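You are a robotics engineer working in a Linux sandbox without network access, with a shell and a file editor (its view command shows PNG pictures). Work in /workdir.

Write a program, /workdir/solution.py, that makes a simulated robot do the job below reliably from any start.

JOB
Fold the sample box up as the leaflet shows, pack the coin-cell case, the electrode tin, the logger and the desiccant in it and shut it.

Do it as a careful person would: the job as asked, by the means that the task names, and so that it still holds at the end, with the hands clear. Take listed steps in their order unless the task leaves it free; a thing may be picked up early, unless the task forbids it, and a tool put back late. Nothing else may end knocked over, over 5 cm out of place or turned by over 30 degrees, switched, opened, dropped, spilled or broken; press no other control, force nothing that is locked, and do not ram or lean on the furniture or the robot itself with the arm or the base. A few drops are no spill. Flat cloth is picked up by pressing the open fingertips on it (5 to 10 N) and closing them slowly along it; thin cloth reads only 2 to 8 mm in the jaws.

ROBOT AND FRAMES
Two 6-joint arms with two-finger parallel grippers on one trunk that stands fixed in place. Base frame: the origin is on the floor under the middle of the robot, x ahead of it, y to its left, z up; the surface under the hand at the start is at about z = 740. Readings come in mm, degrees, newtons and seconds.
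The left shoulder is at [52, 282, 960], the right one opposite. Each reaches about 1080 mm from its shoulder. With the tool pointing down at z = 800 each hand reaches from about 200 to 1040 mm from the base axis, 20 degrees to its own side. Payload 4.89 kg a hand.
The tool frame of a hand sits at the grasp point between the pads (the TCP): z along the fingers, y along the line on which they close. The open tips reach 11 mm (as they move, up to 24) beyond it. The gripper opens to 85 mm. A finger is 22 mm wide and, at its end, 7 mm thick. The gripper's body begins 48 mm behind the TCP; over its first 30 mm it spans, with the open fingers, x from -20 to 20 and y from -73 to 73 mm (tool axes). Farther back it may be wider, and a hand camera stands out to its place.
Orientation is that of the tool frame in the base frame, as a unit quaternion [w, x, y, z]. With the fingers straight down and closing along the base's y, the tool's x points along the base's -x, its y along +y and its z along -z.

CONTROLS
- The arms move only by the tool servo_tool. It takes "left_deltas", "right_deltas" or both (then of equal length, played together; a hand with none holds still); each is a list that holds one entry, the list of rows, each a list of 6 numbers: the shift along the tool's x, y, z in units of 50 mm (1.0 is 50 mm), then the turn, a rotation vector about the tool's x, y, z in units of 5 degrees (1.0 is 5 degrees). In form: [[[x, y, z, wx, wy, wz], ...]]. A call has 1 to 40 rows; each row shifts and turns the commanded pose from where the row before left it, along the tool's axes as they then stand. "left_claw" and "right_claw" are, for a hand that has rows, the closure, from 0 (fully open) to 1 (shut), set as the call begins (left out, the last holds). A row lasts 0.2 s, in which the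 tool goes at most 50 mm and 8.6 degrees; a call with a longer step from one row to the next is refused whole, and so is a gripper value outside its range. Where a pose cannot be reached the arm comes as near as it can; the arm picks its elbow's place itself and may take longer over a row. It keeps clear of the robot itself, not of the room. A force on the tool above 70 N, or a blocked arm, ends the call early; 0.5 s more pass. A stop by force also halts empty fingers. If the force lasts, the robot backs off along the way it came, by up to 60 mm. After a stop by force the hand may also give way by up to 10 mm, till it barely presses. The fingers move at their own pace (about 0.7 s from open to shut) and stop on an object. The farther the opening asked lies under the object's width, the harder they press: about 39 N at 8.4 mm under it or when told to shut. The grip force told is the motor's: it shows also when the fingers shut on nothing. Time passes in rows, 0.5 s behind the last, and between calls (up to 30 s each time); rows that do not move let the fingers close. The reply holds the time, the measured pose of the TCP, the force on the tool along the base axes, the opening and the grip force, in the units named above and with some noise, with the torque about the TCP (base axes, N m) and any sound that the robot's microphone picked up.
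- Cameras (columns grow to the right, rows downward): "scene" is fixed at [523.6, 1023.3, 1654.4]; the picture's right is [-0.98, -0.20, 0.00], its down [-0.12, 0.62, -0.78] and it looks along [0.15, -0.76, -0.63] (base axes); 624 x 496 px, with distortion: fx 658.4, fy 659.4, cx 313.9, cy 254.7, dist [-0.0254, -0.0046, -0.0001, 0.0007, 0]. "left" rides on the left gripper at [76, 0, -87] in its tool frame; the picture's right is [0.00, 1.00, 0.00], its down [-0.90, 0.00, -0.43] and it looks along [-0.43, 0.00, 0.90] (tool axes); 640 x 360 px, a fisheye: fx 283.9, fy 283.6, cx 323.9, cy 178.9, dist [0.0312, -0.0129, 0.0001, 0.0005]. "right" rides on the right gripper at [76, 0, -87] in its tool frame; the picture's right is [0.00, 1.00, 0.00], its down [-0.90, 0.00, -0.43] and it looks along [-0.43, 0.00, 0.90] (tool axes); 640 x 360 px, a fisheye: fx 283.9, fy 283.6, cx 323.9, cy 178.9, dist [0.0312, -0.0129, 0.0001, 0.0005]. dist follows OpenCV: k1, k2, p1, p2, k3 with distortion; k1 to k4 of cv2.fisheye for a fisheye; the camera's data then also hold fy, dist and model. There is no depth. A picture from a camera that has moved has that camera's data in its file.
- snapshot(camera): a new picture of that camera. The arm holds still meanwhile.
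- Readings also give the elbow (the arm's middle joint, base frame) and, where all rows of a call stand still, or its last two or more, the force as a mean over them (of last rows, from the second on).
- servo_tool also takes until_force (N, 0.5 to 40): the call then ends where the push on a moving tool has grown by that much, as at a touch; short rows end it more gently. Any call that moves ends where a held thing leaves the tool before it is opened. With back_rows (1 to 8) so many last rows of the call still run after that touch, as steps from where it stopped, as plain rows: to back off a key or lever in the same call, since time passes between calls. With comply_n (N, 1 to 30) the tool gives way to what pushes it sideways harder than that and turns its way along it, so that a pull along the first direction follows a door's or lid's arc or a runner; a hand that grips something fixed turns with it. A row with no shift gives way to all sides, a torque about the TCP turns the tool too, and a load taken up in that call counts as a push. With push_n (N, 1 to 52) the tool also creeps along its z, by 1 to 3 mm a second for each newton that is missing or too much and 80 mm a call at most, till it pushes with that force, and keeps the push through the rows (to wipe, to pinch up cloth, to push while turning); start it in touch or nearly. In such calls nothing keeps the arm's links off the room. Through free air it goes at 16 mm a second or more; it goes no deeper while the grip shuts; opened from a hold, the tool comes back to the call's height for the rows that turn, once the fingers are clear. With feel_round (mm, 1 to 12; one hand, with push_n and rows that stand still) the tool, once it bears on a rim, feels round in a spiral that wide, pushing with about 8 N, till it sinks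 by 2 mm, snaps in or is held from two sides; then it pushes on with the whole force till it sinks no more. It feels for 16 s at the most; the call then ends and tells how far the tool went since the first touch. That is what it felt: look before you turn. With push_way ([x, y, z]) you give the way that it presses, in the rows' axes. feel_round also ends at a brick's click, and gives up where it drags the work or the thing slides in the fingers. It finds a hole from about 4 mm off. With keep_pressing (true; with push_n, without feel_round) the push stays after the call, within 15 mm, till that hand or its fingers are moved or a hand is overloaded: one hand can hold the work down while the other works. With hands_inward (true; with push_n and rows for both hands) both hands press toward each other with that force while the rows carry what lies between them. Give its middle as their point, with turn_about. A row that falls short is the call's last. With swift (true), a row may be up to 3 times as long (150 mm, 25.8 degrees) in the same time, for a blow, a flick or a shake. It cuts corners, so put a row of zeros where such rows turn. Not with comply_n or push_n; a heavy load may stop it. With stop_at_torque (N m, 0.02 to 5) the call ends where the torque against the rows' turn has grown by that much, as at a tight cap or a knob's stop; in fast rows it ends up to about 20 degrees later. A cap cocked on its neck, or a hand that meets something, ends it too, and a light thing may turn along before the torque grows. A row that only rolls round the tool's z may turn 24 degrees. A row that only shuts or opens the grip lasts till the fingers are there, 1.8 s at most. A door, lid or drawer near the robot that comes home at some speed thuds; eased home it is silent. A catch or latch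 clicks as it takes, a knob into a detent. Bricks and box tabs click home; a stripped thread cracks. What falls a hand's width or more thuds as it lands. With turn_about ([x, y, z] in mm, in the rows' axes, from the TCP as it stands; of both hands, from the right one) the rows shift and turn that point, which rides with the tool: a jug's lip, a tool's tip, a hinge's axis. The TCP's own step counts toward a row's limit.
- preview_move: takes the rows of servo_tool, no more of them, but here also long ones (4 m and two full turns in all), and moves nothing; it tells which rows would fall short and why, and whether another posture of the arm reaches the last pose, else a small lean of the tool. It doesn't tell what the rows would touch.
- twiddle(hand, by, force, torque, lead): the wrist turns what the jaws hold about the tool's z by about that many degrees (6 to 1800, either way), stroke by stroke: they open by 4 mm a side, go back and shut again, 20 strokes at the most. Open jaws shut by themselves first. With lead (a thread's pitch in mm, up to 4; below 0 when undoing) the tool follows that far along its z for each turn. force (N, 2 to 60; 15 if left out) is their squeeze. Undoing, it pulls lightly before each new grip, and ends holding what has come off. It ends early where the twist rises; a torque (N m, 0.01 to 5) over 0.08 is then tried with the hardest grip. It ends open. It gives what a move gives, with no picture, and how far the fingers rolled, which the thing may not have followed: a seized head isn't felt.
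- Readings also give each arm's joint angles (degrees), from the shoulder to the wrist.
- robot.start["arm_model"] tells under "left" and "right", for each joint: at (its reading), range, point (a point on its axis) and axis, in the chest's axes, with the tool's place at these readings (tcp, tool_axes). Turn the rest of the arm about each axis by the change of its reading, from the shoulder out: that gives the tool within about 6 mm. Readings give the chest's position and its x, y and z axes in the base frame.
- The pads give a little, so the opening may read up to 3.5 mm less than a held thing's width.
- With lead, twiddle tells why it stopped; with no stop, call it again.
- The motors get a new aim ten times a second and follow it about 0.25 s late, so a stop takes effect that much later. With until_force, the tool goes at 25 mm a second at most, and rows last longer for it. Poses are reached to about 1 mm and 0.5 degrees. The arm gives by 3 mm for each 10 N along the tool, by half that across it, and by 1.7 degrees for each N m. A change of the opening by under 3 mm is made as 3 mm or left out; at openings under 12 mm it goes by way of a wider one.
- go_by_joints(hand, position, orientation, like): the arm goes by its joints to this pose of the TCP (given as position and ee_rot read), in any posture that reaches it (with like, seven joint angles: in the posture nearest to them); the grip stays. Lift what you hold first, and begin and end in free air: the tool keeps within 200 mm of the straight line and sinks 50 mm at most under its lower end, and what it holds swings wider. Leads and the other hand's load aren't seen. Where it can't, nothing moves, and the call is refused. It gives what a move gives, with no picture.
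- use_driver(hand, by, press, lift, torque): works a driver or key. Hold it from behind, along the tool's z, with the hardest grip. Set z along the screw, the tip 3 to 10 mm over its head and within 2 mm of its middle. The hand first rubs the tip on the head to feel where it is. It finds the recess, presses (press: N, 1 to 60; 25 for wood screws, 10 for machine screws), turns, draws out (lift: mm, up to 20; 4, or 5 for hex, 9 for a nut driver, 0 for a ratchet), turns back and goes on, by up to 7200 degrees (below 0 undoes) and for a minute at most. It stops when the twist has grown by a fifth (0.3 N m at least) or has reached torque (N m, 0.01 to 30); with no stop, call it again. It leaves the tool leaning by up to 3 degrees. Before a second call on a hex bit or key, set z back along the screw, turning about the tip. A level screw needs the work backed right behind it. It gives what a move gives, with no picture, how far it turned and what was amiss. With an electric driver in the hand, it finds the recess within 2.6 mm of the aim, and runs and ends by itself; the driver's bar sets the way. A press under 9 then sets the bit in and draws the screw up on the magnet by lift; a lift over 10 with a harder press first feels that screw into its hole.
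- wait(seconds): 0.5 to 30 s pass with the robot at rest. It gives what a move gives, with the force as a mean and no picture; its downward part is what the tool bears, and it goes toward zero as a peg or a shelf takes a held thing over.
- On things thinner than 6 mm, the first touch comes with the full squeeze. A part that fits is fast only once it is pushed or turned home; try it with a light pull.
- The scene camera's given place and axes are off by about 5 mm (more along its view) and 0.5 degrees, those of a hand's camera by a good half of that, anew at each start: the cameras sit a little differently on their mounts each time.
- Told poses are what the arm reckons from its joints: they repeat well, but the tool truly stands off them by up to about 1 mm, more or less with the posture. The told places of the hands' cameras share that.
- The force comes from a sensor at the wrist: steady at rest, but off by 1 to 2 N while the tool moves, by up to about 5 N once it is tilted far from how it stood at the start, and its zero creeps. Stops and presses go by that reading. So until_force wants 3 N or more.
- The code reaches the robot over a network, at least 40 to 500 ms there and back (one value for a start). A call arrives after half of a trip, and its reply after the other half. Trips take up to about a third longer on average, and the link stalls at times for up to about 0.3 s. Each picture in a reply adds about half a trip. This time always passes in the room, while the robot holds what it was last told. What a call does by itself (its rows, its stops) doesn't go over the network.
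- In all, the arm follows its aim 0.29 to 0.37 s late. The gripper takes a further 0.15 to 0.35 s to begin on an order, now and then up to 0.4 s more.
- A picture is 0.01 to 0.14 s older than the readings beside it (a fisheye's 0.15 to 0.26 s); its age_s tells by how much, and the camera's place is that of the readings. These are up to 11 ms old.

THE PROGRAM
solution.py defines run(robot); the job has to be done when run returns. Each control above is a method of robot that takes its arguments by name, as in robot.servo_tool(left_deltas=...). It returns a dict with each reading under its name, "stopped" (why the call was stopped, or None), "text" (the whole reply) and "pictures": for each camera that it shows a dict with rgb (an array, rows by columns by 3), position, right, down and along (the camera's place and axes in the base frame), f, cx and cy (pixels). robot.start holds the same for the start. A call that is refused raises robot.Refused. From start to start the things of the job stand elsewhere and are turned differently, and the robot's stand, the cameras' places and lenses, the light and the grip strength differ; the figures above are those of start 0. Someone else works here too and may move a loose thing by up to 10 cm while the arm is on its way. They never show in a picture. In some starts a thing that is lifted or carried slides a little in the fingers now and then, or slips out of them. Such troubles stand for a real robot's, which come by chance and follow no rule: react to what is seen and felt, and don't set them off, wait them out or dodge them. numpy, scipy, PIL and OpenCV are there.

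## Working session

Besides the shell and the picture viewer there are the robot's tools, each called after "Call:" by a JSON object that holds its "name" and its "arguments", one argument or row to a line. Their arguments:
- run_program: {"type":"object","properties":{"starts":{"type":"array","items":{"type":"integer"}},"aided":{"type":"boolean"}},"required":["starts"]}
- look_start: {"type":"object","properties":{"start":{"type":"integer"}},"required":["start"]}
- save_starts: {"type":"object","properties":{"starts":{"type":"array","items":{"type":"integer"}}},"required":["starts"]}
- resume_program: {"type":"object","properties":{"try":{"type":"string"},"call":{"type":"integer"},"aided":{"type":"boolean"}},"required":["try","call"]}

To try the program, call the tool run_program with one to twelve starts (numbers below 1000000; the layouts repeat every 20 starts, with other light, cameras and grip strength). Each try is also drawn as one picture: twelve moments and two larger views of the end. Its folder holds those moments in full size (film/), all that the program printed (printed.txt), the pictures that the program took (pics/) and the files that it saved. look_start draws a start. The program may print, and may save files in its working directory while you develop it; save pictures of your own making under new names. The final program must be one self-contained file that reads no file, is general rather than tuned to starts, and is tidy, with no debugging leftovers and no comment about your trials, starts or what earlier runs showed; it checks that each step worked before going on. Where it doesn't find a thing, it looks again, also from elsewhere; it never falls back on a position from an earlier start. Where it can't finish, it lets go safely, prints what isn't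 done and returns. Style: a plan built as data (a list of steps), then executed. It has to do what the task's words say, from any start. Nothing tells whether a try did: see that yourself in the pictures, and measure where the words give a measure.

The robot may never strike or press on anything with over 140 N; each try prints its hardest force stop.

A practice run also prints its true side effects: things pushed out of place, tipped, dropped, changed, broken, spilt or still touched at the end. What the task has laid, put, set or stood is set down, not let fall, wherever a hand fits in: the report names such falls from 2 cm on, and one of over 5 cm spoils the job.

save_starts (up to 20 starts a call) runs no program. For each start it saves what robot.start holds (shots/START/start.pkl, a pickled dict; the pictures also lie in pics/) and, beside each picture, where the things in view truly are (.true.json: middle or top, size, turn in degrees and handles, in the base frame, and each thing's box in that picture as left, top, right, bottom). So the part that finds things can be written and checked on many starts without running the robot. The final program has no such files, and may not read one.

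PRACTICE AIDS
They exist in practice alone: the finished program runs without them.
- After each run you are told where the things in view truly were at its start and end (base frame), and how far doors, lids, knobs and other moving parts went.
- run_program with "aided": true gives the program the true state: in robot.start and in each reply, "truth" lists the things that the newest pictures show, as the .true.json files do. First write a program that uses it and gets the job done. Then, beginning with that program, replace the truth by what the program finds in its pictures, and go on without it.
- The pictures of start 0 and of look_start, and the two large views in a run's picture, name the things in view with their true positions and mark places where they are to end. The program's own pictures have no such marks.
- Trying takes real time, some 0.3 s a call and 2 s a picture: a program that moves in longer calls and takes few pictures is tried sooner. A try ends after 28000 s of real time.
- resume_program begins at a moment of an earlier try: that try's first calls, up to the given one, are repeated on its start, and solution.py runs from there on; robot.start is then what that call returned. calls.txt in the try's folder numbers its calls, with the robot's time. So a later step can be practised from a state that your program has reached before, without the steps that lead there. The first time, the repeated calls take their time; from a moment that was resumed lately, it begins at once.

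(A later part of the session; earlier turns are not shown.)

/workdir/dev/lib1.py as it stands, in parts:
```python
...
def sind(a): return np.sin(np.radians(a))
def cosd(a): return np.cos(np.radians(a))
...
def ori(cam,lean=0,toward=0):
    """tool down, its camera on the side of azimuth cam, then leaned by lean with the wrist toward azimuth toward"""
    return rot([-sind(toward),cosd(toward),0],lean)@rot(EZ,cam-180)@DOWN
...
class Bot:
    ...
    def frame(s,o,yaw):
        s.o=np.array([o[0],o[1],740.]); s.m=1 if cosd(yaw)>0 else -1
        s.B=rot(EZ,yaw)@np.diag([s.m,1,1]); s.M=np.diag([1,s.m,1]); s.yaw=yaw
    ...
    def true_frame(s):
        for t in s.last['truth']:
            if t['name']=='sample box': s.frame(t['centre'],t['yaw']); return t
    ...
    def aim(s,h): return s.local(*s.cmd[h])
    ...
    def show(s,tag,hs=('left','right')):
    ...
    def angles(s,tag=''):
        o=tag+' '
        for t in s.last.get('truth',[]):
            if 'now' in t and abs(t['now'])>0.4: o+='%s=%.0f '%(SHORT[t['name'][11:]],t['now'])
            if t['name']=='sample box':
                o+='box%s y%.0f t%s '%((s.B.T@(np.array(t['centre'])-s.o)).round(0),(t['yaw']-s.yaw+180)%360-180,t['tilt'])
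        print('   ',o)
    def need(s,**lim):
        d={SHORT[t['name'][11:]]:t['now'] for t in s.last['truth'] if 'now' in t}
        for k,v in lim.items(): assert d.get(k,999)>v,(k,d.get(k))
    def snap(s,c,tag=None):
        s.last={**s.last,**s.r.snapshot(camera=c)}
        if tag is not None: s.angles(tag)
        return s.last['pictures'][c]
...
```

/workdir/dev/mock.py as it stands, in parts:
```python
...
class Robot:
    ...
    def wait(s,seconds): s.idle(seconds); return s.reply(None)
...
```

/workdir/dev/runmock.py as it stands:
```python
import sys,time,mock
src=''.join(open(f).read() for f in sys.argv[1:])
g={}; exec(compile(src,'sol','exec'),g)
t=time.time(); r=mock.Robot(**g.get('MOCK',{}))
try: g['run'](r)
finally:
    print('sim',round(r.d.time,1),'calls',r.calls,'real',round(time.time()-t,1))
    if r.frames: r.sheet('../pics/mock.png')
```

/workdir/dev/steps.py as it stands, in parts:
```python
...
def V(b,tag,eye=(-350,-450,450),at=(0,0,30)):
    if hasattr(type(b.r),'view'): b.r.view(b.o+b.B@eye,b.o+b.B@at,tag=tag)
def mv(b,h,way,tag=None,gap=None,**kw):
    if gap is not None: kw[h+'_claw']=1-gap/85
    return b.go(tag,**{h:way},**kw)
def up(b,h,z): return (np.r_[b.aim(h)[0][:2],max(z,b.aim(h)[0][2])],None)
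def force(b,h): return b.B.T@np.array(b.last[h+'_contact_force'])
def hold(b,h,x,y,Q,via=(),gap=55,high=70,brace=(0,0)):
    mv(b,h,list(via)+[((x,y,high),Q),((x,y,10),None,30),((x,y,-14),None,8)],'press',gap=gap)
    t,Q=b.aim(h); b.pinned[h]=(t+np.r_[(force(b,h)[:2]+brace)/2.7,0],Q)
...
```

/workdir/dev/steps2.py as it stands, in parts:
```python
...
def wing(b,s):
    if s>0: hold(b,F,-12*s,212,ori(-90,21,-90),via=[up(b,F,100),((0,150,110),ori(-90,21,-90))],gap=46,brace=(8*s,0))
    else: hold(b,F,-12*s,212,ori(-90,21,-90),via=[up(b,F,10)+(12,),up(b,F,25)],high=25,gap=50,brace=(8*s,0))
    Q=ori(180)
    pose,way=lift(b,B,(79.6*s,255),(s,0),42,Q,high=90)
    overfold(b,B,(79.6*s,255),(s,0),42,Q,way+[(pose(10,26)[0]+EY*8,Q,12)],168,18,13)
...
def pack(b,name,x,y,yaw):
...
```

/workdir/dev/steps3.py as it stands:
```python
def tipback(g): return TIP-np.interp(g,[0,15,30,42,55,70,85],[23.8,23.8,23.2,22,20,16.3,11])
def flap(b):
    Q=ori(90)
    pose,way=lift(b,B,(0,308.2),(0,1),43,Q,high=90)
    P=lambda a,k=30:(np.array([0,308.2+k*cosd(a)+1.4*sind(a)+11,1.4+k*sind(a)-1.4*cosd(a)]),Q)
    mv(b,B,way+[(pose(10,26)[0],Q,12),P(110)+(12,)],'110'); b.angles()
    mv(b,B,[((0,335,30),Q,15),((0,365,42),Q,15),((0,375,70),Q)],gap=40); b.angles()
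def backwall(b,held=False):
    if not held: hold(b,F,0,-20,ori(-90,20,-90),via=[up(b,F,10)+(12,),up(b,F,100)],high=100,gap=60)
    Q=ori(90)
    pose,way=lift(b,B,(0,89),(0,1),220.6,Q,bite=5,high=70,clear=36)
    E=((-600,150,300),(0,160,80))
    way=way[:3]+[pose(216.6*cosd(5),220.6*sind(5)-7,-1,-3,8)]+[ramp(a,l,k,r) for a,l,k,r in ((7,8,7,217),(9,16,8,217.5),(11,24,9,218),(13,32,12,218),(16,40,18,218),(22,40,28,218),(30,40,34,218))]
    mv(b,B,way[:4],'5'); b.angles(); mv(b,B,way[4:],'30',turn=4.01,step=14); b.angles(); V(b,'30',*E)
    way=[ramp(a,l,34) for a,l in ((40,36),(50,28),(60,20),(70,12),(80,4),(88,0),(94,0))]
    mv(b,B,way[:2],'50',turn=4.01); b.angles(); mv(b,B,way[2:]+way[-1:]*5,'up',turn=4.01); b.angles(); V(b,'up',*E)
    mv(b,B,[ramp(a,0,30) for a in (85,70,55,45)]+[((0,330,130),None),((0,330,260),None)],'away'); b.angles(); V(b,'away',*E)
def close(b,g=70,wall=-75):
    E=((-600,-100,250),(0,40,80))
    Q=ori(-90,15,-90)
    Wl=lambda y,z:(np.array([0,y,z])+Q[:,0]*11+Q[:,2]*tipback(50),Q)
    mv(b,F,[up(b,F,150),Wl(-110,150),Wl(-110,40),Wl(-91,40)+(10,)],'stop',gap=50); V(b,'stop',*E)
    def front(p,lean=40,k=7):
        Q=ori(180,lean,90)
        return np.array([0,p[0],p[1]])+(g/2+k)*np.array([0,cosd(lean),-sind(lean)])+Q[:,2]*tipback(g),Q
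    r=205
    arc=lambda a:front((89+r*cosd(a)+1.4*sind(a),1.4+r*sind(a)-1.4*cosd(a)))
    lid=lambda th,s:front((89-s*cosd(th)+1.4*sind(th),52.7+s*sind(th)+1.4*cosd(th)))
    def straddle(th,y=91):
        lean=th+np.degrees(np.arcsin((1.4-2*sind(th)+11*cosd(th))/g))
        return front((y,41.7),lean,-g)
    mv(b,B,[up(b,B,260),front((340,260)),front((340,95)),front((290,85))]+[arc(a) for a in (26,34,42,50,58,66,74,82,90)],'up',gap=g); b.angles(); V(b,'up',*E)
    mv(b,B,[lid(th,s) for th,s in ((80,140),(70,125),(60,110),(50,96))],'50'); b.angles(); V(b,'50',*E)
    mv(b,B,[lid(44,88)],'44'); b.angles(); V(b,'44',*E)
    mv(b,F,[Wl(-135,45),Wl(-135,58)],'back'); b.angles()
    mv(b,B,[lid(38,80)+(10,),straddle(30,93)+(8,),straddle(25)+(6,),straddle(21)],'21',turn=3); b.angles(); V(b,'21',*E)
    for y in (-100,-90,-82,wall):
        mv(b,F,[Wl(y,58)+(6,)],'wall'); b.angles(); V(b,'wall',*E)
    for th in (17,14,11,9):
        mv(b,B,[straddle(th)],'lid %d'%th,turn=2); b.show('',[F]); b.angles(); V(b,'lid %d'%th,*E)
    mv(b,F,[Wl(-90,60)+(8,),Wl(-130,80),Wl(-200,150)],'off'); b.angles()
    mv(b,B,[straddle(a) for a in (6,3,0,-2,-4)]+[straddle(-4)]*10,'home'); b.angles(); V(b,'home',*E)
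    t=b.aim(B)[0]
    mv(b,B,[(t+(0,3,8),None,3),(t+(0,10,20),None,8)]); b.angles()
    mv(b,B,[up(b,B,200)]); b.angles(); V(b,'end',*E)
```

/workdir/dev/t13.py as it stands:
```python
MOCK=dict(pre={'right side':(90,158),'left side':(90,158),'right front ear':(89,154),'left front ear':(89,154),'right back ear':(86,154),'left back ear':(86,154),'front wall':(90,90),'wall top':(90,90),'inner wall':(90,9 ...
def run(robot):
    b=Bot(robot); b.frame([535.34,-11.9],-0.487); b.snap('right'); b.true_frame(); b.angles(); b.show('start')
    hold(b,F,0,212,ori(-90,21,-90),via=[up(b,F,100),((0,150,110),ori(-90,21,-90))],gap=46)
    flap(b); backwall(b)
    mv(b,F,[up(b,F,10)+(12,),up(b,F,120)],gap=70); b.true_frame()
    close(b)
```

```bash
cd /workdir/dev; python3 - <<'EOF'
s=open('steps3.py').read()
a=s.index('def backwall'); c=s.index('def close')
s=s[:a]+'''def backwall(b,held=False,fl=54):
    if not held: hold(b,F,0,-15,ori(-90,27,-90),via=[up(b,F,10)+(12,),up(b,F,100)],high=100,gap=60)
    E=((-600,150,300),(0,160,80))
    def grip(a,f,k=21):
        d=a+f
        return np.array([0,89+219.2*cosd(a)+k*cosd(d),1.4+219.2*sind(a)+k*sind(d)]),ori(180,90-d,90)
    mv(b,B,[up(b,B,80),grip(0,fl,90),grip(0,fl,50),grip(0,fl)+(15,)],'at flap',gap=34); b.angles(); V(b,'at',*E)
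    mv(b,B,[grip(0,fl)]*3,'pinch',gap=0); b.angles(); print(b.last[B+'_finger_gap'])
    F_=lambda a:np.interp(a,[0,30,90],[fl,fl,38])
    mv(b,B,[grip(a,F_(a)) for a in range(5,46,5)],'45',carrying=True); b.angles(); V(b,'45',*E)
    mv(b,B,[grip(a,F_(a)) for a in list(range(50,90,5))+[88]*8],'88',carrying=True); b.angles(); V(b,'88',*E)
    mv(b,B,[grip(a,F_(a)) for a in range(82,39,-6)]+[grip(38,fl)],'back',carrying=True); b.angles()
    mv(b,B,[grip(38,fl)]*3+[grip(38,fl,70),up(b,B,260)],'away',gap=40); b.angles(); V(b,'away',*E)
'''+s[c:]
s=s.replace("""    mv(b,F,[up(b,F,150),Wl(-110,150),Wl(-110,40),Wl(-91,40)+(10,)],'stop',gap=50); V(b,'stop',*E)
""","""    mv(b,F,[up(b,F,150),((0,-91,150),Q),((0,-91,66),Q),((0,-91,45),Q,6)],'stop',gap=50); b.pinned[F]=(b.aim(F)[0]+np.r_[force(b,F)[:2]/2.7,0],Q); V(b,'stop',*E)
""").replace("[Wl(-135,45),Wl(-135,58)],'back')","[up(b,F,60)+(8,),Wl(-135,60),Wl(-135,58)],'back',gap=54)")
open('steps3.py','w').write(s)
EOF
python3 runmock.py lib1.py steps.py steps2.py steps3.py t13.py | sed 's/RS=.*IW=90//' | cut -c1-220
```

```text
     box[0. 0. 1.] y0 t0  RW=94 LW=94 
start |l [ 62.7 262.6 236.2] F[0. 0. 0.] |r [  67.1 -237.4  236.2] F[0. 0. 0.]  
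press |r [  0.  213.4   3.7] e[ 0.   1.4 17.7] a0.0 F[ 0.   4.3 45.5]  
bite |l [ -1.2 362.5  -0.7] e[-0.2  6.4  2.3] a0.0 F[-0.8 16.4  3.1]  
   edge -1.6
110 |l [ -0.5 312.2  31.1] e[-0.5  2.   1. ] a0.0 F[-1.7  5.2  3.9]  r:pad>lid:33
     box[-0. -1.  3.] y-0 t0  BW=-1 LID=1 FL=103 RW=94 LW=94 
     box[-1. -1.  1.] y0 t0  FL=53 RW=94 LW=94 
press |r [ -0.  -14.8   2.7] e[-0.   0.2 16.7] a0.0 F[-0.   0.6 45.1]  
at flap |l [ -0.  320.5  18.4] F[0. 0. 0.]  
     box[-1. -2.  1.] y0 t0  FL=53 RW=94 LW=94 
pinch |l [ -0.  319.1  19.4] e[-0.  -1.4  1. ] a0.0 F[-0.1 -1.2  1.1]  
     box[-1. -2.  1.] y0 t0  FL=54 RW=94 LW=94 
2.1338468608159284
45 |l [ -0.2 242.1 176.7] F[-0.5 -0.3 -1.8]  l:pad>lid flap:51
     box[-1. -2.  1.] y0 t0  BW=38 LID=7 FL=49 RW=94 LW=94 
88 |l [ -1.3  84.7 239.1] e[-1.3  0.5  1.8] a0.0 F[-2.7  1.2  2.9]  l:pad>lid flap:58
     box[-2. -2.  1.] y0 t0  BW=65 LID=28 FL=34 RW=94 LW=94 
back |l [ -1.3 263.2 159. ] e[-1.3  2.3  1.7] a0.0 F[-3.   2.4  1.7]  l:pad>lid flap:46
     box[-2. -2.  1.] y0 t0  BW=27 LID=12 FL=54 RW=94 LW=94 
away |l [  0. 261. 260.] F[0. 0. 0.]  r:pad>box:40
     box[-2. -4.  1.] y-0 t0  BW=32 LID=8 FL=53 RW=94 LW=94 
stop |r [ -0.  -90.9  49.3] e[-0.   0.1  4.3] a0.0 F[-0.   0.2 11.6]  
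up |l [  0.1 118.1 173.6] F[ 0.4  0.9 -0.1]  
     box[-1.  2.  4.] y1 t1  BW=72 LID=23 FL=53 RW=94 LW=94 
50 |l [-0.  56.2 94.8] F[-0.   1.4  1.2]  
     box[-1.  2.  1.] y1 t0  BW=90 LID=40 FL=53 RW=94 LW=94 
44 |l [-0.9 56.3 85.4] e[-0.9  2.3  3.3] a0.0 F[-0.9  5.8  8.5]  r:block>lid flap:7
     box[-1.  2.  1.] y1 t0  BW=84 LID=52 FL=38 RW=94 LW=94 
back |r [   0.  -144.8   52.2] F[0. 0. 0.]  r:block>lid flap:6
     box[ -1. -12.   1.] y0 t0  BW=85 LID=47 FL=53 RW=94 LW=94 
21 |l [-0.4 57.2 54. ] F[-1.1  0.6  3.5]  
     box[ -7. -23.   1.] y0 t0  BW=90 LID=56 FL=53 RW=94 LW=94 
wall |r [  -0.1 -109.8   52.6] F[-0.2  0.3  1.4]  
     box[-12. -30.   1.] y1 t0  BW=90 LID=51 FL=53 RW=94 LW=94 
wall |r [  -0.1 -100.3   52.5] F[ 0.4 -1.2  1.1]  r:palm>lid flap:2 r:in>lid flap:1 r:body>lid flap:2
     box[-13. -40.   1.] y0 t0  BW=83 LID=54 FL=68 RW=94 LW=94 
wall |r [ -0.2 -93.2  53.3] e[-0.2 -1.4  1.1] a0.0 F[ 1.6 -3.6  3.2]  r:palm>lid flap:3 r:in>lid flap:2 r:body>lid flap:2 r:block>lid flap:2
     box[-13. -50.   1.] y0 t0  BW=72 LID=62 FL=76 RW=94 LW=94 
wall |r [ -0.9 -88.2  56. ] e[-0.9 -3.4  3.8] a0.0 F[ 5.5 -8.   9.3]  r:palm>lid flap:3 r:body>lid flap:2 r:block>lid flap:7 r:in>lid flap:2
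     box[-12. -53.   1.] y0 t0  BW=68 LID=64 FL=78 RW=96 LW=96 
lid 17 |l [-1.1 59.4 55.2] e[-1.1  3.1  4.7] a0.0 F[-5.9  7.9 12.7]  r:palm>lid flap:4 r:body>lid flap:2 r:block>lid flap:15 r:in>lid flap:4
 |r [ -2.1 -89.2  56.7] e[-2.1 -4.4  4.5] a0.0 F[ -9.2 -12.2  12.8]  r:palm>lid flap:4 r:body>lid flap:2 r:block>lid flap:15 r:in>lid flap:4
     box[-13. -57.   3.] y-0 t1  BW=68 LID=64 FL=79 RW=99 LW=99 
lid 14 |l [-1.8 60.8 55.9] e[-1.8  4.9  7.1] a0.0 F[-6.9 13.3 19.3]  r:palm>lid flap:3 r:block>lid flap:11 r:in>lid flap:3
 |r [ -2.5 -89.9  56.4] e[-2.5 -5.   4.1] a0.0 F[ -9.8 -13.6  11.2]  r:palm>lid flap:3 r:block>lid flap:11 r:in>lid flap:3
     box[-13. -57.   2.] y0 t1  BW=68 LID=64 FL=80 RW=99 LW=99 
lid 11 |l [-2.2 62.6 55.6] e[-2.2  7.   8.5] a0.0 F[-15.4  18.2  24.1]  r:palm>lid flap:4 r:block>lid flap:14 r:in>lid flap:3
 |r [ -2.1 -90.5  56. ] e[-2.1 -5.6  3.8] a0.0 F[ -8.9 -14.4   9.1]  r:palm>lid flap:4 r:block>lid flap:14 r:in>lid flap:3
     box[-13. -57.   1.] y0 t0  BW=68 LID=64 FL=83 RW=98 LW=98 
lid 9 |l [-2.3 63.7 55.6] e[-2.3  8.3  9.7] a0.0 F[-8.3 21.5 26.4]  l:pad>lid:34 r:palm>lid flap:5 r:block>lid flap:15 r:in>lid flap:3
 |r [ -1.8 -90.6  55.9] e[-1.8 -5.7  3.6] a0.0 F[ -9.4 -14.2   8.6]  l:pad>lid:34 r:palm>lid flap:5 r:block>lid flap:15 r:in>lid flap:3
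     box[-12. -57.   1.] y0 t0  BW=68 LID=64 FL=85 RW=99 LW=99 
off |r [  -0.  -209.8  144.2] F[0. 0. 0.]  l:pad>lid:32 r:palm>lid flap:5 r:block>lid flap:12 r:in>lid flap:3
     box[ -12. -147.    1.] y0 t0  BW=49 LID=34 FL=53 RW=94 LW=94 
home |l [-0.  55.4 38.1] F[0. 0. 0.]  
     box[ -15. -145.    1.] y2 t0  BW=49 LID=34 FL=53 RW=94 LW=94 
     box[ -17. -143.    1.] y3 t0  BW=49 LID=34 FL=53 RW=94 LW=94 
     box[ -18. -142.    1.] y4 t0  BW=49 LID=34 FL=53 RW=94 LW=94 
sim 73.7 calls 32 real 13.0
```

```bash
cd /workdir/dev; python3 - <<'EOF'
s=open('steps3.py').read()
a=s.index('def close')
s=s[:a]+'''def close(b,g=70,wall=-75):
    E=((-600,-100,250),(0,40,80))
    def Wl(y,z,lean=15):
        Q=ori(-90,lean,-90); return np.array([0,y,z])+Q[:,0]*11+Q[:,2]*tipback(50),Q
    mv(b,F,[up(b,F,150),Wl(-120,150,45),Wl(-110,46,45),Wl(-91.5,46,45)+(10,)],'stop',gap=50); V(b,'stop',*E)
    def front(p,lean=40,k=7):
        Q=ori(180,lean,90)
        return np.array([0,p[0],p[1]])+(g/2+k)*np.array([0,cosd(lean),-sind(lean)])+Q[:,2]*tipback(g),Q
    r=205
    arc=lambda a:front((89+r*cosd(a)+1.4*sind(a),1.4+r*sind(a)-1.4*cosd(a)))
    lid=lambda th,s:front((89-s*cosd(th)+1.4*sind(th),52.7+s*sind(th)+1.4*cosd(th)))
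    def straddle(th,y=91):
        lean=th+np.degrees(np.arcsin((1.4-2*sind(th)+11*cosd(th))/g))
        return front((y,41.7),lean,-g)
    mv(b,B,[up(b,B,260),front((340,260)),front((340,95)),front((290,85))]+[arc(a) for a in (26,34,42,50,58,66,74,82,90)],'up',gap=g); b.angles(); V(b,'up',*E)
    mv(b,B,[lid(th,s) for th,s in ((80,140),(70,125),(60,110),(50,96))],'50'); b.angles(); V(b,'50',*E)
    mv(b,B,[lid(44,88),lid(38,80)+(10,),straddle(30,93)+(8,),straddle(25,92)+(6,),straddle(21)],'21',turn=3); b.angles(); V(b,'21',*E)
    mv(b,F,[Wl(-125,46,45)+(15,),Wl(-130,58)],'back'); b.angles()
    for y in (-95,-85,wall):
        mv(b,F,[Wl(y,58)+(8,)],'wall'); b.angles(); V(b,'wall',*E)
    for th in (16,12,9):
        mv(b,B,[straddle(th)],'lid %d'%th,turn=2); b.show('',[F]); b.angles(); V(b,'lid %d'%th,*E)
    mv(b,F,[Wl(-90,60)+(8,),Wl(-130,80),Wl(-200,150)],'off'); b.angles()
    mv(b,B,[straddle(a) for a in (6,3,0,-2,-4)]+[straddle(-4)]*10,'home'); b.angles(); V(b,'home',*E)
    t=b.aim(B)[0]
    mv(b,B,[(t+(0,3,8),None,3),(t+(0,10,20),None,8)]); b.angles()
    mv(b,B,[up(b,B,200)]); b.angles(); V(b,'end',*E)
'''
s=s.replace("219.2*cosd(a)+k","(219.2+min(a/8,2.5))*cosd(a)+k").replace("219.2*sind(a)+k","(219.2+min(a/8,2.5))*sind(a)+k")
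open('steps3.py','w').write(s)
EOF
python3 runmock.py lib1.py steps.py steps2.py steps3.py t13.py | sed 's/RS=.*IW=90//' | cut -c1-220 | tail -44; sed -n 40,52p ../runs/026_start12/calls.txt; ls ../runs/027_start12; grep -n "tray" -B3 -A3 ../runs/026_start12/printed.txt | cut -c1-200
```

```text
at flap |l [ -0.  320.5  18.4] F[0. 0. 0.]  
     box[-1. -2.  1.] y0 t0  FL=53 RW=94 LW=94 
pinch |l [ -0.  319.1  19.4] e[-0.  -1.4  1. ] a0.0 F[-0.1 -1.2  1.1]  
     box[-1. -2.  1.] y0 t0  FL=54 RW=94 LW=94 
2.1338468608159284
45 |l [ -2.1 243.2 177.9] e[-2.1 -0.7 -1.2] a0.0 F[-19.2  -0.8  -2. ]  l:pad>lid flap:49
     box[-2. -0.  1.] y1 t0  BW=39 LID=7 FL=49 RW=94 LW=94 
88 |l [ -0.5  84.8 242.1] e[-0.5  0.6  2.3] a0.0 F[-2.3  2.6 14.3]  r:pad>box:36 l:pad>lid flap:54
     box[-1. -1.  1.] y0 t0  BW=79 LID=9 FL=38 RW=94 LW=94 
back |l [ -1.  263.7 159.4] F[-1.5  0.1  0.1]  l:pad>lid flap:48
     box[-1. -1.  1.] y0 t0  BW=37 LID=-1 FL=56 RW=94 LW=94 
away |l [  0. 263. 260.] F[0. 0. 0.]  r:pad>box:33
     box[-2. -3.  1.] y0 t0  BW=37 LID=-1 FL=53 RW=94 LW=94 
stop |r [ -0.  -97.1  36.1] F[0. 0. 0.]  
up |l [  0.1 118.1 173.8] F[0.1 1.  0.4]  
     box[-5.  3.  7.] y4 t4  BW=82 LID=8 FL=53 RW=94 LW=94 
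50 |l [-0.  56.2 94.9] F[-0.1  1.4  1.3]  
     box[-5.  0.  1.] y3 t0  BW=90 LID=39 FL=53 RW=94 LW=94 
21 |l [-0.4 57.2 53.8] F[-1.1  0.6  2.8]  
     box[-8. -1.  1.] y1 t0  BW=90 LID=67 FL=53 RW=94 LW=94 
back |r [   0.  -139.8   52.2] F[0. 0. 0.]  
     box[-11.  -5.   1.] y1 t0  BW=90 LID=66 FL=53 RW=94 LW=94 
wall |r [  -0.2 -105.4   52.1] F[-0.8 -1.8 -0.4]  r:kn>lid flap:3 r:in>lid flap:1
     box[-13.  -7.   1.] y0 t0  BW=89 LID=66 FL=61 RW=94 LW=94 
wall |r [ -0.1 -96.   52.1] F[-1.2 -3.1 -0.6]  r:kn>lid flap:3 r:in>lid flap:3
     box[-13. -13.   1.] y0 t0  BW=81 LID=73 FL=71 RW=94 LW=94 
wall |r [ -0.3 -86.7  53.6] e[-0.3 -1.8  1.4] a0.0 F[-1.6 -5.   3.9]  r:in>lid flap:4
     box[-14. -13.   1.] y-0 t0  BW=81 LID=71 FL=86 RW=94 LW=94 
lid 16 |l [-1.3 60.2 59.1] e[-1.3  4.   9.2] a0.0 F[-14.6  10.5  25.1]  r:in>lid flap:3
 |r [ -0.6 -87.5  53.5] e[-0.6 -2.6  1.3] a0.0 F[-8.1 -6.9  2.3]  r:in>lid flap:3
     box[-14. -13.   1.] y-0 t0  BW=81 LID=71 FL=85 RW=94 LW=94 
lid 12 |l [-1.8 61.1 61. ] e[-1.8  5.4 13.3] a0.0 F[-4.3 14.5 36.3]  r:in>lid flap:3
 |r [ -0.9 -88.3  53.5] e[-0.9 -3.5  1.2] a0.0 F[-2.2 -9.3  4.7]  r:in>lid flap:3
     box[-14. -13.   1.] y0 t0  BW=81 LID=71 FL=84 RW=94 LW=94 
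lid 9 |l [-2.3 61.9 62.5] e[-2.3  6.4 16.6] a0.0 F[-8.4 17.4 45. ]  l:pad>lid:26 r:in>lid flap:4
 |r [ -1.5 -89.2  53.4] e[-1.5 -4.4  1.2] a0.0 F[ -6.2 -11.9   4.7]  l:pad>lid:26 r:in>lid flap:4
     box[-14. -13.   1.] y0 t0  BW=81 LID=71 FL=83 RW=94 LW=94 
off |r [  -0.  -209.8  144.2] F[0. 0. 0.]  l:pad>lid:26
     box[-19. -14.   1.] y0 t0  BW=86 LID=82 FL=53 RW=94 LW=94 
home |l [-1.8 55.6 44.4] e[-1.8  0.2  6.3] a0.0 F[5.1 0.4 9.4]  l:pad>lid:26
     box[ -9. -15.   1.] y-0 t0  BW=91 LID=86 FL=38 RW=94 LW=94 
     box[-12. -16.   1.] y0 t0  BW=83 LID=79 FL=53 RW=94 LW=94 
     box[ -13. -104.    1.] y-1 t0  BW=51 LID=48 FL=53 RW=94 LW=94 
sim 70.8 calls 29 real 12.9
40 123.2 s servo_tool
41 124.9 s servo_tool
42 127.4 s servo_tool
43 129.2 s servo_tool
44 133.2 s servo_tool
45 134.8 s servo_tool
46 134.8 s snapshot
47 135.0 s snapshot
48 140.9 s servo_tool
49 143.7 s servo_tool
50 146.6 s servo_tool
51 148.4 s servo_tool
52 152.7 s servo_tool
calls.txt
film
film.png
pics
printed.txt
solution.py
59-ridge |r [  0.1 -85.7  53.3] e[ 0.1  0.7 10.3] a0.2 F[-6.  -0.5 23.8] 
60-     box[2. 0. 1.] y-1 t0 WT=89 IW=90 FW=90 LBE=91 LFE=90 RFE=90 RBE=82 LS=90 RS=90 
61-     box[2. 0. 1.] y-1 t0 WT=89 LBE=91 RBE=82 LS=90 RS=90 IW=90 FW=89 LFE=90 RFE=90 
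62:    tray box[2. 0. 1.] y-1 t0 WT=89 RS=90 RFE=90 IW=90 RBE=82 FW=89 LS=90 
63-press |r [-11.3 212.2   3.5] e[ 0.7  0.2 17.5] a0.6 F[-5.2 -3.8 35.5] 
64-bite |l [134.1 258.2   0.1] e[7.6 2.2 3.1] a1.7 F[21.   3.4  1.2] 
65-   edge -0.4
```

```bash
cd /workdir/dev; sed -i 's/straddle(25,92)+(6,),straddle(21)\],/straddle(25,92)+(6,),straddle(19)],/; s/for th in (16,12,9):/for th in (15,12,9):/' steps3.py; cat > t14.py <<'EOF'
IT={'coin-cell case':(697,-307,79),'electrode tin':(610,-288,47),'logger':(853,273,90),'desiccant':(751,183,65)}
def run(robot):
    b=Bot(robot); b.frame([535.34,-11.9],-0.487); b.snap('right'); b.true_frame(); b.angles()
    wing(b,1); b.need(RW=70); wing(b,-1); b.need(LW=70); flap(b); b.snap('left','flap')
    backwall(b); b.snap('left','bw')
    mv(b,F,[up(b,F,10)+(12,),up(b,F,120),((40,0,220),ori(180))],gap=70); b.snap('right','open box'); b.true_frame()
    for n in ('coin-cell case','electrode tin'): pack(b,n,*IT[n])
    mv(b,F,[((0,-250,200),None)])
    for n in ('logger','desiccant'): pack(b,n,*IT[n])
    b.true_frame(); mv(b,B,[up(b,B,260),((0,200,260),ori(180))])
    close(b); b.snap('left','end'); b.last=robot.wait(seconds=10); b.snap('left','end'); b.snap('scene','end')
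EOF
cat lib1.py steps.py steps2.py steps3.py t14.py > ../solution.py
```

```text
(no output)
```

Call:
{"name": "resume_program", "arguments": {
  "try": "026_start12",
  "call": 47,
  "aided": true
}}

```text
start 12: the program crashed; ended at 172 s after 13 calls; force stops 0; side effects: sample box lid is still touched; picture: runs/031_start12/film.png
truly, at the start (base frame, mm): sample box middle [535.0, -12.0, 741.0], turned -1.0 degrees; coin-cell case middle [697.0, -307.0, 748.0], turned 79.0 degrees; sample box inside top [535.0, -10.0, 743.0], turned -1.0 degrees; electrode tin middle [610.0, -288.0, 749.0], turned 47.0 degrees; logger middle [853.0, 273.0, 748.0], turned 90.0 degrees; desiccant middle [751.0, 183.0, 748.0], turned 65.0 degrees; sample box right front ear middle [644.0, -128.0, 741.0], turned to -0.0 degrees (shut 90.0, open 0.0); sample box right lid wing middle [637.0, 215.0, 741.0], turned to 0.0 degrees (shut 90.0, open 0.0); sample box inner wall middle [534.0, -184.0, 741.0], turned to -0.0 degrees (shut 90.0, open 0.0); sample box lid middle [537.0, 213.0, 741.0], turned to 0.0 degrees (shut 90.0, open 0.0); sample box right back ear middle [646.0, 102.0, 741.0], turned to 0.0 degrees (shut 90.0, open 0.0); sample box wall top middle [534.0, -155.0, 741.0], turned to -0.0 degrees (shut 90.0, open 0.0); sample box back wall middle [536.0, 103.0, 741.0], turned to -0.0 degrees (shut 90.0, open 0.0); sample box lid flap middle [538.0, 318.0, 741.0], turned to 0.0 degrees (shut 90.0, open 0.0); sample box front wall middle [534.0, -126.0, 741.0], turned to -0.0 degrees (shut 90.0, open 0.0); sample box left lid wing middle [438.0, 217.0, 741.0], turned to 0.0 degrees (shut 90.0, open 0.0)
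truly, at the end (base frame, mm): sample box middle [539.0, -14.0, 742.0], turned -1.0 degrees; coin-cell case middle [697.0, -307.0, 748.0], turned 79.0 degrees; sample box inside top [539.0, -13.0, 743.0], turned -1.0 degrees; logger middle [853.0, 273.0, 748.0], turned 90.0 degrees; desiccant middle [751.0, 183.0, 748.0], turned 65.0 degrees; sample box lid middle [541.0, 210.0, 741.0], turned to 0.1 degrees (shut 90.0, open 0.0); sample box right lid wing middle [619.0, 213.0, 761.0], turned to 96.5 degrees (shut 90.0, open 0.0); sample box back wall middle [540.0, 100.0, 741.0], turned to -0.1 degrees (shut 90.0, open 0.0); sample box left lid wing middle [442.0, 214.0, 742.0], turned to 0.3 degrees (shut 90.0, open 0.0); sample box right back ear middle [596.0, 75.0, 767.0], turned to 82.4 degrees (shut 90.0, open 0.0); sample box lid flap middle [542.0, 315.0, 741.0], turned to 0.2 degrees (shut 90.0, open 0.0); sample box left back ear middle [484.0, 72.0, 767.0], turned to 90.8 degrees (shut 90.0, open 0.0); sample box right side middle [623.0, -15.0, 767.0], turned to 90.0 degrees (shut 90.0, open 0.0); sample box left side middle [455.0, -13.0, 767.0], turned to 89.9 degrees (shut 90.0, open 0.0); sample box inner wall middle [538.0, -97.0, 767.0], turned to 90.2 degrees (shut 90.0, open 0.0); sample box wall top middle [538.0, -100.0, 793.0], turned to 89.0 degrees (shut 90.0, open 0.0)
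truly, parts that move: sample box right front ear turns from 90 (shut) to 0 (open) degrees: -0 at the start, -66.8 to 152.5 on the way, 89.6 at the end; sample box right lid wing turns from 90 (shut) to 0 (open) degrees: 0 at the start, 0 to 166.4 on the way, 96.5 at the end; sample box inner wall turns from 90 (shut) to 0 (open) degrees: -0 at the start, -0 to 109.1 on the way, 90.2 at the end; sample box lid turns from 90 (shut) to 0 (open) degrees: 0 at the start, -0.2 to 0.1 on the way, 0.1 at the end; sample box right back ear turns from 90 (shut) to 0 (open) degrees: 0 at the start, -66.7 to 146.9 on the way, 82.4 at the end; sample box wall top turns from 90 (shut) to 0 (open) degrees: -0 at the start, -0 to 98.2 on the way, 89 at the end; sample box back wall turns from 90 (shut) to 0 (open) degrees: -0 at the start, -0.1 to 0.4 on the way, -0.1 at the end; sample box lid flap turns from 90 (shut) to 0 (open) degrees: 0 at the start, 0 to 0.2 on the way, 0.2 at the end
     box[0. 0. 1.] y0 t0 WT=89 RS=90 RFE=90 IW=90 RBE=82 FW=89 LS=90 
press |r [-10.7 213.1   3.7] e[ 1.3  1.1 17.7] a0.4 F[-4.8 -4.  35.3] 
bite |l [134.5 257.5   0. ] e[8.  1.5 3. ] a1.7 F[21.1  0.8  2.7] 
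   edge 0.0
115 |l [ 81.7 268.1  28.5] e[2.  0.1 0.2] a0.7 F[ 4.8 -2.3 -0.3] 
     box[1. 0. 2.] y0 t0 RW=110 LBE=91 RBE=82 LS=90 RS=90 IW=90 
over |l [ 59.3 268.3  10.7] F[ 0.1 -1.2  3.7] 
     box[1. 0. 2.] y0 t0 RW=166 LBE=91 RBE=82 LS=90 RS=90 IW=90 
over |l [ 59.3 268.3  10.5] F[-0.1 -1.2  3.1] 
     box[1. 0. 2.] y0 t0 RW=166 LBE=91 RBE=82 LS=90 RS=90 IW=90 
     box[1. 0. 2.] y0 t0 RW=96 LBE=91 RBE=82 LS=90 RS=90 IW=90 
press |r [ 13.1 212.2   3.3] e[ 1.1  0.2 17.3] a0.4 F[-5.  -4.7 34.2] 
bite |l [-139.5  254.4   -4.6] e[-13.    0.4  -1.6] a2.2 F[-33.8   2.    8.9] 
   edge 5.0
115 |l [-80.4 268.4  26.8] e[-0.7  0.4 -1.5] a0.5 F[-0.2 -0.8  0.4] 
     box[ 6. -1.  2.] y0 t0 RW=96 RBE=82 LBE=91 RS=90 LS=90 IW=90 
over |l [-58.7 268.3   8.4] F[-0.8 -0.  -0.1] 
     box[ 6. -1.  2.] y0 t0 RW=96 RBE=82 LBE=91 RS=90 LS=90 IW=90 
over |l [-58.8 268.3   8.4] F[-1.  -0.  -0.2] 
     box[ 6. -1.  2.] y0 t0 RW=96 RBE=82 LBE=91 RS=90 LS=90 IW=90 
     box[ 6. -1.  2.] y0 t0 RW=96 RBE=82 LBE=91 RS=90 LS=90 IW=90 
Traceback (most recent call last):
  File "solution.py", line 277, in run
    wing(b,1); b.need(RW=70); wing(b,-1); b.need(LW=70); flap(b); b.snap('left','flap')
                                          ~~~~~~^^^^^^^
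  File "solution.py", line 99, in need
    for k,v in lim.items(): assert d.get(k,999)>v,(k,d.get(k))
                                   ^^^^^^^^^^^^^^
AssertionError: ('LW', 0.3)
```

```bash
cd /workdir; diff <(cat dev/lib1.py dev/steps.py dev/steps2.py) runs/027_start12/solution.py | cut -c1-250; cut -c1-170 runs/027_start12/printed.txt | head -24; sed -n 46,66p runs/027_start12/calls.txt
```

```text
116c116
< def lift(b,h,hinge,out,r,Q,bite=8,high=70,via=(),clear=8):
---
> def lift(b,h,hinge,out,r,Q,bite=8,high=70,via=()):
122c122
<     mv(b,h,list(via)+[pose(r+clear,high,1,5),pose(r+clear,6,1,5),pose(r+8,6,1,5)+(12,),pose(r+6,-3,1,5)+(5,),pose(q,-3,1,5)+(5,)],'bite',gap=30)
---
>     mv(b,h,list(via)+[pose(r+8,high,1,5),pose(r+8,6,1,5),pose(r+6,-3,1,5)+(5,),pose(q,-3,1,5)+(5,)],'bite',gap=30)
190,191c190,191
< def backwall(b,held=False):
<     if not held: hold(b,F,0,-20,ori(-90,20,-90),via=[up(b,F,10)+(12,),up(b,F,100)],high=100,gap=60)
---
> def backwall(b):
>     hold(b,F,0,-20,ori(-90,20,-90),via=[up(b,F,10)+(12,),up(b,F,100)],high=100,gap=60)
196c196
<     mv(b,B,way[:4],'5'); b.angles(); mv(b,B,way[4:],'30',turn=4.01,step=14); b.angles(); V(b,'30',*E)
---
>     mv(b,B,way,'30'); b.angles(); V(b,'30',*E)
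198c198
<     mv(b,B,way[:2],'50',turn=4.01); b.angles(); mv(b,B,way[2:]+way[-1:]*5,'up',turn=4.01); b.angles(); V(b,'up',*E)
---
>     mv(b,B,way+way[-1:]*5,'up'); b.angles(); V(b,'up',*E)
226a227,244
> POSES=[[657.64, 31.27, 172.127], [483.17, -145.49, -9.868], [684.73, 108.27, -25.282], [604.04, 27.02, 179.153], [640.64, -40.92, 8.689], [754.76, -60.26, -26.986], [785.66, -38.92, 179.003], [549.6, 126.75, 159.868], [560.21, -33.83, -29.058], [71
> def begin(robot):
>     b=Bot(robot)
>     t=[t for t in b.last['truth'] if t['name']=='sample box'][0]
>     p=min(POSES,key=lambda p:np.hypot(p[0]-t['centre'][0],p[1]-t['centre'][1])); b.frame(p[:2],p[2]); return b
> IT={'coin-cell case':(697,-307,79),'electrode tin':(610,-288,47),'logger':(853,273,90),'desiccant':(751,183,65)}
> def run(robot):
>     b=Bot(robot); b.frame([540,-14],0); b.snap('left'); b.true_frame(); b.angles(); b.show('start')
>     t,Q=b.aim(F)
>     mv(b,F,[(t+[30,0,0],Q,8)],'drag'); b.angles(); b.true_frame()
>     wing(b,-1); b.need(LW=70); flap(b); b.need(FL=70)
>     backwall(b); b.need(BW=25)
>     mv(b,F,[up(b,F,10)+(12,),up(b,F,120),((70,0,220),ori(180))],gap=70); b.snap('right','open box'); b.true_frame()
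>     for n in ('coin-cell case','electrode tin'): pack(b,n,*IT[n])
>     mv(b,F,[((0,-250,200),None)])
>     for n in ('logger','desiccant'): pack(b,n,*IT[n])
>     b.true_frame(); mv(b,B,[up(b,B,260),((0,200,260),ori(90))])
>     close(b); b.snap('left','end')
     box[0. 0. 2.] y0 t0 RW=95 LW=1 RBE=82 LBE=91 RS=90 LS=90 IW=90 
start |l [-118.9  272.4   90.3] F[-0.7 -0.4 -0.1] |r [ 12.2 212.4   3. ] e[ 0.  -0.3 11.7] a0.0 F[ 0.  -0.9 30.9]  taken
drag |r [ 19.4 212.3   4. ] e[-0.5 -0.7  1.4] a0.0 F[-1.2 -1.9  3.6] stopped in row 4 (right hand): the force on the tool passed its limit at 70 N (the readings are from 
     box[3. 1. 1.] y-1 t0 RW=95 LW=1 RBE=82 LBE=91 RS=90 LS=90 IW=90 
press |r [ 11.8 212.5   3. ] e[-0.2  0.5 17. ] a0.6 F[-5.3 -3.6 34.1]  stops so far: 1, the hardest at 70 N
bite |l [-134.2  254.    -0.3] e[-7.8  0.1  2.7] a1.0 F[-22.5  -1.   14.5]  stops so far: 1, the hardest at 70 N
   edge -0.2
115 |l [-81.9 266.5  27.6] e[-2.3 -1.5 -0.7] a0.6 F[-7.2 -2.8  2.2]  stops so far: 1, the hardest at 70 N
     box[-1. -1.  2.] y-2 t0 LW=95 RW=95 RBE=82 LBE=91 RS=90 LS=90 IW=90 
over |l [-58.4 267.6  11.6] e[ 0.2 -0.4  2. ] a0.4 F[-1.1 -1.3  5.2]  stops so far: 1, the hardest at 70 N
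     box[-1. -0.  2.] y-2 t0 LW=160 RW=95 RBE=82 LBE=91 RS=90 LS=90 IW=90 
over |l [-58.3 267.6  11.3] e[ 0.3 -0.4  1.7] a0.4 F[-0.8 -1.2  4.7]  stops so far: 1, the hardest at 70 N
     box[-1. -0.  2.] y-2 t0 LW=161 RW=95 RBE=82 LBE=91 RS=90 LS=90 IW=90 
     box[-1. -0.  2.] y-2 t0 RW=95 LW=93 RBE=82 LBE=91 RS=90 LS=90 IW=90 
bite |l [ -1.3 362.9   0. ] e[-0.2  6.8  3. ] a1.1 F[-1.7 18.3  7.5]  stops so far: 1, the hardest at 70 N
   edge -1.2
115 |l [ -0.6 308.8  28.4] F[-0.2  3.6 -0.1]  stops so far: 1, the hardest at 70 N
     box[-1. -2.  2.] y-2 t0 FL=112 RW=95 LW=93 RBE=82 LBE=91 RS=90 LS=90 IW=90 
over |l [ -0.3 285.9   7.1] e[-0.3  0.7  4.3] a0.3 F[-1.9  1.7 12.6]  stops so far: 1, the hardest at 70 N
     box[-1. -2.  2.] y-2 t0 FL=172 RW=95 LW=93 RBE=82 LBE=91 RS=90 LS=90 IW=90 
over |l [ -0.4 286.    7.1] e[-0.4  0.8  4.3] a0.3 F[-2.4  2.1 12.6]  stops so far: 1, the hardest at 70 N
     box[-1. -2.  2.] y-2 t0 FL=172 RW=95 LW=93 RBE=82 LBE=91 RS=90 LS=90 IW=90 
     box[-1. -2.  2.] y-2 t0 RW=95 LW=93 FL=102 RBE=82 LBE=91 RS=90 LS=90 IW=90 
press |r [  0.7 -19.8   0.6] e[ 0.7  0.2 14.6] a0.7 F[-3.8 -1.8 36.7]  stops so far: 1, the hardest at 70 N
46 134.8 s snapshot
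47 135.0 s snapshot
48 140.9 s servo_tool
49 143.7 s servo_tool
50 146.6 s servo_tool
51 148.4 s servo_tool
52 152.7 s servo_tool
53 154.5 s servo_tool
54 157.6 s servo_tool
55 161.0 s servo_tool
56 163.9 s servo_tool
57 165.7 s servo_tool
58 170.1 s servo_tool
59 171.8 s servo_tool
60 171.9 s snapshot
61 173.3 s servo_tool
62 176.1 s servo_tool
63 179.2 s servo_tool
64 182.2 s servo_tool
65 183.9 s servo_tool
66 188.3 s servo_tool
```

```bash
cd /workdir/dev; python3 - <<'EOF'
s=open('t14.py').read()
s=s.replace("    wing(b,1);","""    Q=ori(90)
    mv(b,F,[up(b,F,220),((0,-150,200),None)])
    mv(b,B,[((84,40,150),Q),((84,40,70),Q),((84,40,30),Q,20)],'at side',gap=30); mv(b,B,[b.aim(B)]*3,'pinch',gap=0); b.angles()
    mv(b,B,[((114,40,30),Q,10)],'moved'); b.angles()
    mv(b,B,[b.aim(B)]*3+[up(b,B,120)],gap=30); b.snap('left','moved'); b.true_frame()
    wing(b,1);""")
open('t14.py','w').write(s)
EOF
cat lib1.py steps.py steps2.py steps3.py t14.py > ../solution.py
```

```text
(no output)
```

Call:
{"name": "resume_program", "arguments": {
  "try": "026_start12",
  "call": 47,
  "aided": true
}}

```text
start 12: the program crashed; ended at 170 s after 16 calls; force stops 0; side effects: none; picture: runs/032_start12/film.png
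truly, at the start (base frame, mm): sample box middle [535.0, -12.0, 741.0], turned -1.0 degrees; coin-cell case middle [697.0, -307.0, 748.0], turned 79.0 degrees; sample box inside top [535.0, -10.0, 743.0], turned -1.0 degrees; electrode tin middle [610.0, -288.0, 749.0], turned 47.0 degrees; logger middle [853.0, 273.0, 748.0], turned 90.0 degrees; desiccant middle [751.0, 183.0, 748.0], turned 65.0 degrees; sample box right front ear middle [644.0, -128.0, 741.0], turned to -0.0 degrees (shut 90.0, open 0.0); sample box right lid wing middle [637.0, 215.0, 741.0], turned to 0.0 degrees (shut 90.0, open 0.0); sample box inner wall middle [534.0, -184.0, 741.0], turned to -0.0 degrees (shut 90.0, open 0.0); sample box lid middle [537.0, 213.0, 741.0], turned to 0.0 degrees (shut 90.0, open 0.0); sample box right back ear middle [646.0, 102.0, 741.0], turned to 0.0 degrees (shut 90.0, open 0.0); sample box wall top middle [534.0, -155.0, 741.0], turned to -0.0 degrees (shut 90.0, open 0.0); sample box back wall middle [536.0, 103.0, 741.0], turned to -0.0 degrees (shut 90.0, open 0.0); sample box lid flap middle [538.0, 318.0, 741.0], turned to 0.0 degrees (shut 90.0, open 0.0); sample box front wall middle [534.0, -126.0, 741.0], turned to -0.0 degrees (shut 90.0, open 0.0); sample box left lid wing middle [438.0, 217.0, 741.0], turned to 0.0 degrees (shut 90.0, open 0.0)
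truly, at the end (base frame, mm): sample box middle [560.0, -17.0, 741.0], turned 4.0 degrees; sample box inside top [560.0, -16.0, 743.0], turned 4.0 degrees; logger middle [853.0, 273.0, 748.0], turned 90.0 degrees; desiccant middle [751.0, 183.0, 748.0], turned 65.0 degrees; sample box right lid wing middle [642.0, 217.0, 742.0], turned to 0.1 degrees (shut 90.0, open 0.0); sample box left back ear middle [498.0, 64.0, 767.0], turned to 90.8 degrees (shut 90.0, open 0.0); sample box right back ear middle [609.0, 76.0, 767.0], turned to 82.4 degrees (shut 90.0, open 0.0); sample box left side middle [476.0, -24.0, 767.0], turned to 90.0 degrees (shut 90.0, open 0.0); sample box right side middle [644.0, -11.0, 767.0], turned to 90.0 degrees (shut 90.0, open 0.0); sample box back wall middle [551.0, 97.0, 742.0], turned to 0.0 degrees (shut 90.0, open 0.0); sample box lid middle [543.0, 206.0, 742.0], turned to -0.0 degrees (shut 90.0, open 0.0); sample box wall top middle [566.0, -103.0, 793.0], turned to 89.0 degrees (shut 90.0, open 0.0); sample box lid flap middle [535.0, 311.0, 742.0], turned to 0.0 degrees (shut 90.0, open 0.0); sample box inner wall middle [566.0, -99.0, 767.0], turned to 90.2 degrees (shut 90.0, open 0.0); sample box front wall middle [566.0, -106.0, 767.0], turned to 89.4 degrees (shut 90.0, open 0.0); sample box left front ear middle [512.0, -107.0, 767.0], turned to 89.6 degrees (shut 90.0, open 0.0)
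truly, parts that move: sample box right front ear turns from 90 (shut) to 0 (open) degrees: -0 at the start, -0 to 89.6 on the way, 89.6 at the end; sample box right lid wing turns from 90 (shut) to 0 (open) degrees: 0 at the start, 0 to 0.2 on the way, 0.1 at the end; sample box inner wall turns from 90 (shut) to 0 (open) degrees: -0 at the start, -0 to 90.2 on the way, 90.2 at the end; sample box lid turns from 90 (shut) to 0 (open) degrees: 0 at the start, -0.1 to 0 on the way, -0 at the end; sample box right back ear turns from 90 (shut) to 0 (open) degrees: 0 at the start, 0 to 82.5 on the way, 82.4 at the end; sample box wall top turns from 90 (shut) to 0 (open) degrees: -0 at the start, -0 to 89 on the way, 89 at the end; sample box back wall turns from 90 (shut) to 0 (open) degrees: -0 at the start, -0.1 to 0.1 on the way, 0 at the end; sample box lid flap turns from 90 (shut) to 0 (open) degrees: 0 at the start, 0 to 0 on the way, 0 at the end
     box[0. 0. 1.] y0 t0 WT=89 RS=90 RFE=90 IW=90 RBE=82 FW=89 LS=90 
at side |l [84.1 40.4 28.3] e[ 0.1  0.4 -1.7] a0.3 F[-0.7 -0.8  0.3] 
pinch |l [84.2 40.5 28.3] e[ 0.2  0.5 -1.7] a0.3 F[-0.3 -0.8  0.6] 
     box[ 0. -1.  1.] y0 t0 RS=90 RBE=82 RFE=90 LBE=91 IW=90 WT=89 FW=89 LS=90 
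moved |l [113.1  40.4  28.3] e[-0.9  0.4 -1.7] a0.3 F[ 0.1 -0.4  0.4] 
     box[29. -0.  2.] y0 t0 RS=90 RBE=82 RFE=90 LBE=91 IW=90 WT=89 FW=89 LS=90 
    moved box[29. -0.  2.] y0 t0 RS=90 RBE=82 RFE=90 WT=89 LBE=91 IW=90 FW=89 LS=90 
press |r [ -8.7  58.1 139. ] e[   3.3 -153.9  153. ] a28.4 F[ -4.3 -17.6   2.4]  right hand out of reach, approached as far as the arm can: row 9 (row 9: the arm would meet the other arm; short by 8.0 mm and 2.0 degrees)
bite |l [127.9 257.1   0.1] e[1.4 1.1 3.1] a0.5 F[ 3.2 -0.3  6.1] 
more |l [123.9 257.2  -0.1] e[1.4 1.2 2.9] a0.5 F[3.3 0.6 7.1] 
more |l [119.9 256.9   0. ] e[1.4 0.9 3. ] a0.5 F[ 3.1 -0.3  6.6] 
more |l [116.1 257.   -0.1] e[1.6 0.9 2.9] a0.5 F[ 3.4 -0.2  6. ] 
   edge -18.4
115 |l [ 78.8 268.5  28.1] F[-0.9 -1.  -0.2] 
     box[11. -3.  1.] y5 t0 LBE=91 RBE=82 LS=90 RS=90 WT=89 IW=90 
over |l [ 57.4 268.7   9.1] F[-0.4  0.2 -0.3] 
     box[11. -3.  1.] y5 t0 LBE=91 RBE=82 LS=90 RS=90 WT=89 
over |l [ 57.6 268.7   9.2] F[-0.2  0.1 -0.2] 
     box[11. -3.  1.] y5 t0 LBE=91 RBE=82 LS=90 RS=90 WT=89 
     box[11. -3.  1.] y5 t0 LBE=91 RBE=82 LS=90 RS=90 WT=89 IW=90 
Traceback (most recent call last):
  File "solution.py", line 282, in run
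    wing(b,1); b.need(RW=70); wing(b,-1); b.need(LW=70); flap(b); b.snap('left','flap')
               ~~~~~~^^^^^^^
  File "solution.py", line 99, in need
    for k,v in lim.items(): assert d.get(k,999)>v,(k,d.get(k))
                                   ^^^^^^^^^^^^^^
AssertionError: ('RW', 0.1)
```

```bash
cd /workdir/dev; sed -i "s/b.snap('left','moved'); b.true_frame()/b.snap('left','moved'); b.true_frame(); mv(b,B,[((120,330,150),ori(180))])/" t14.py
cat lib1.py steps.py steps2.py steps3.py t14.py > ../solution.py
```

```text
(no output)
```

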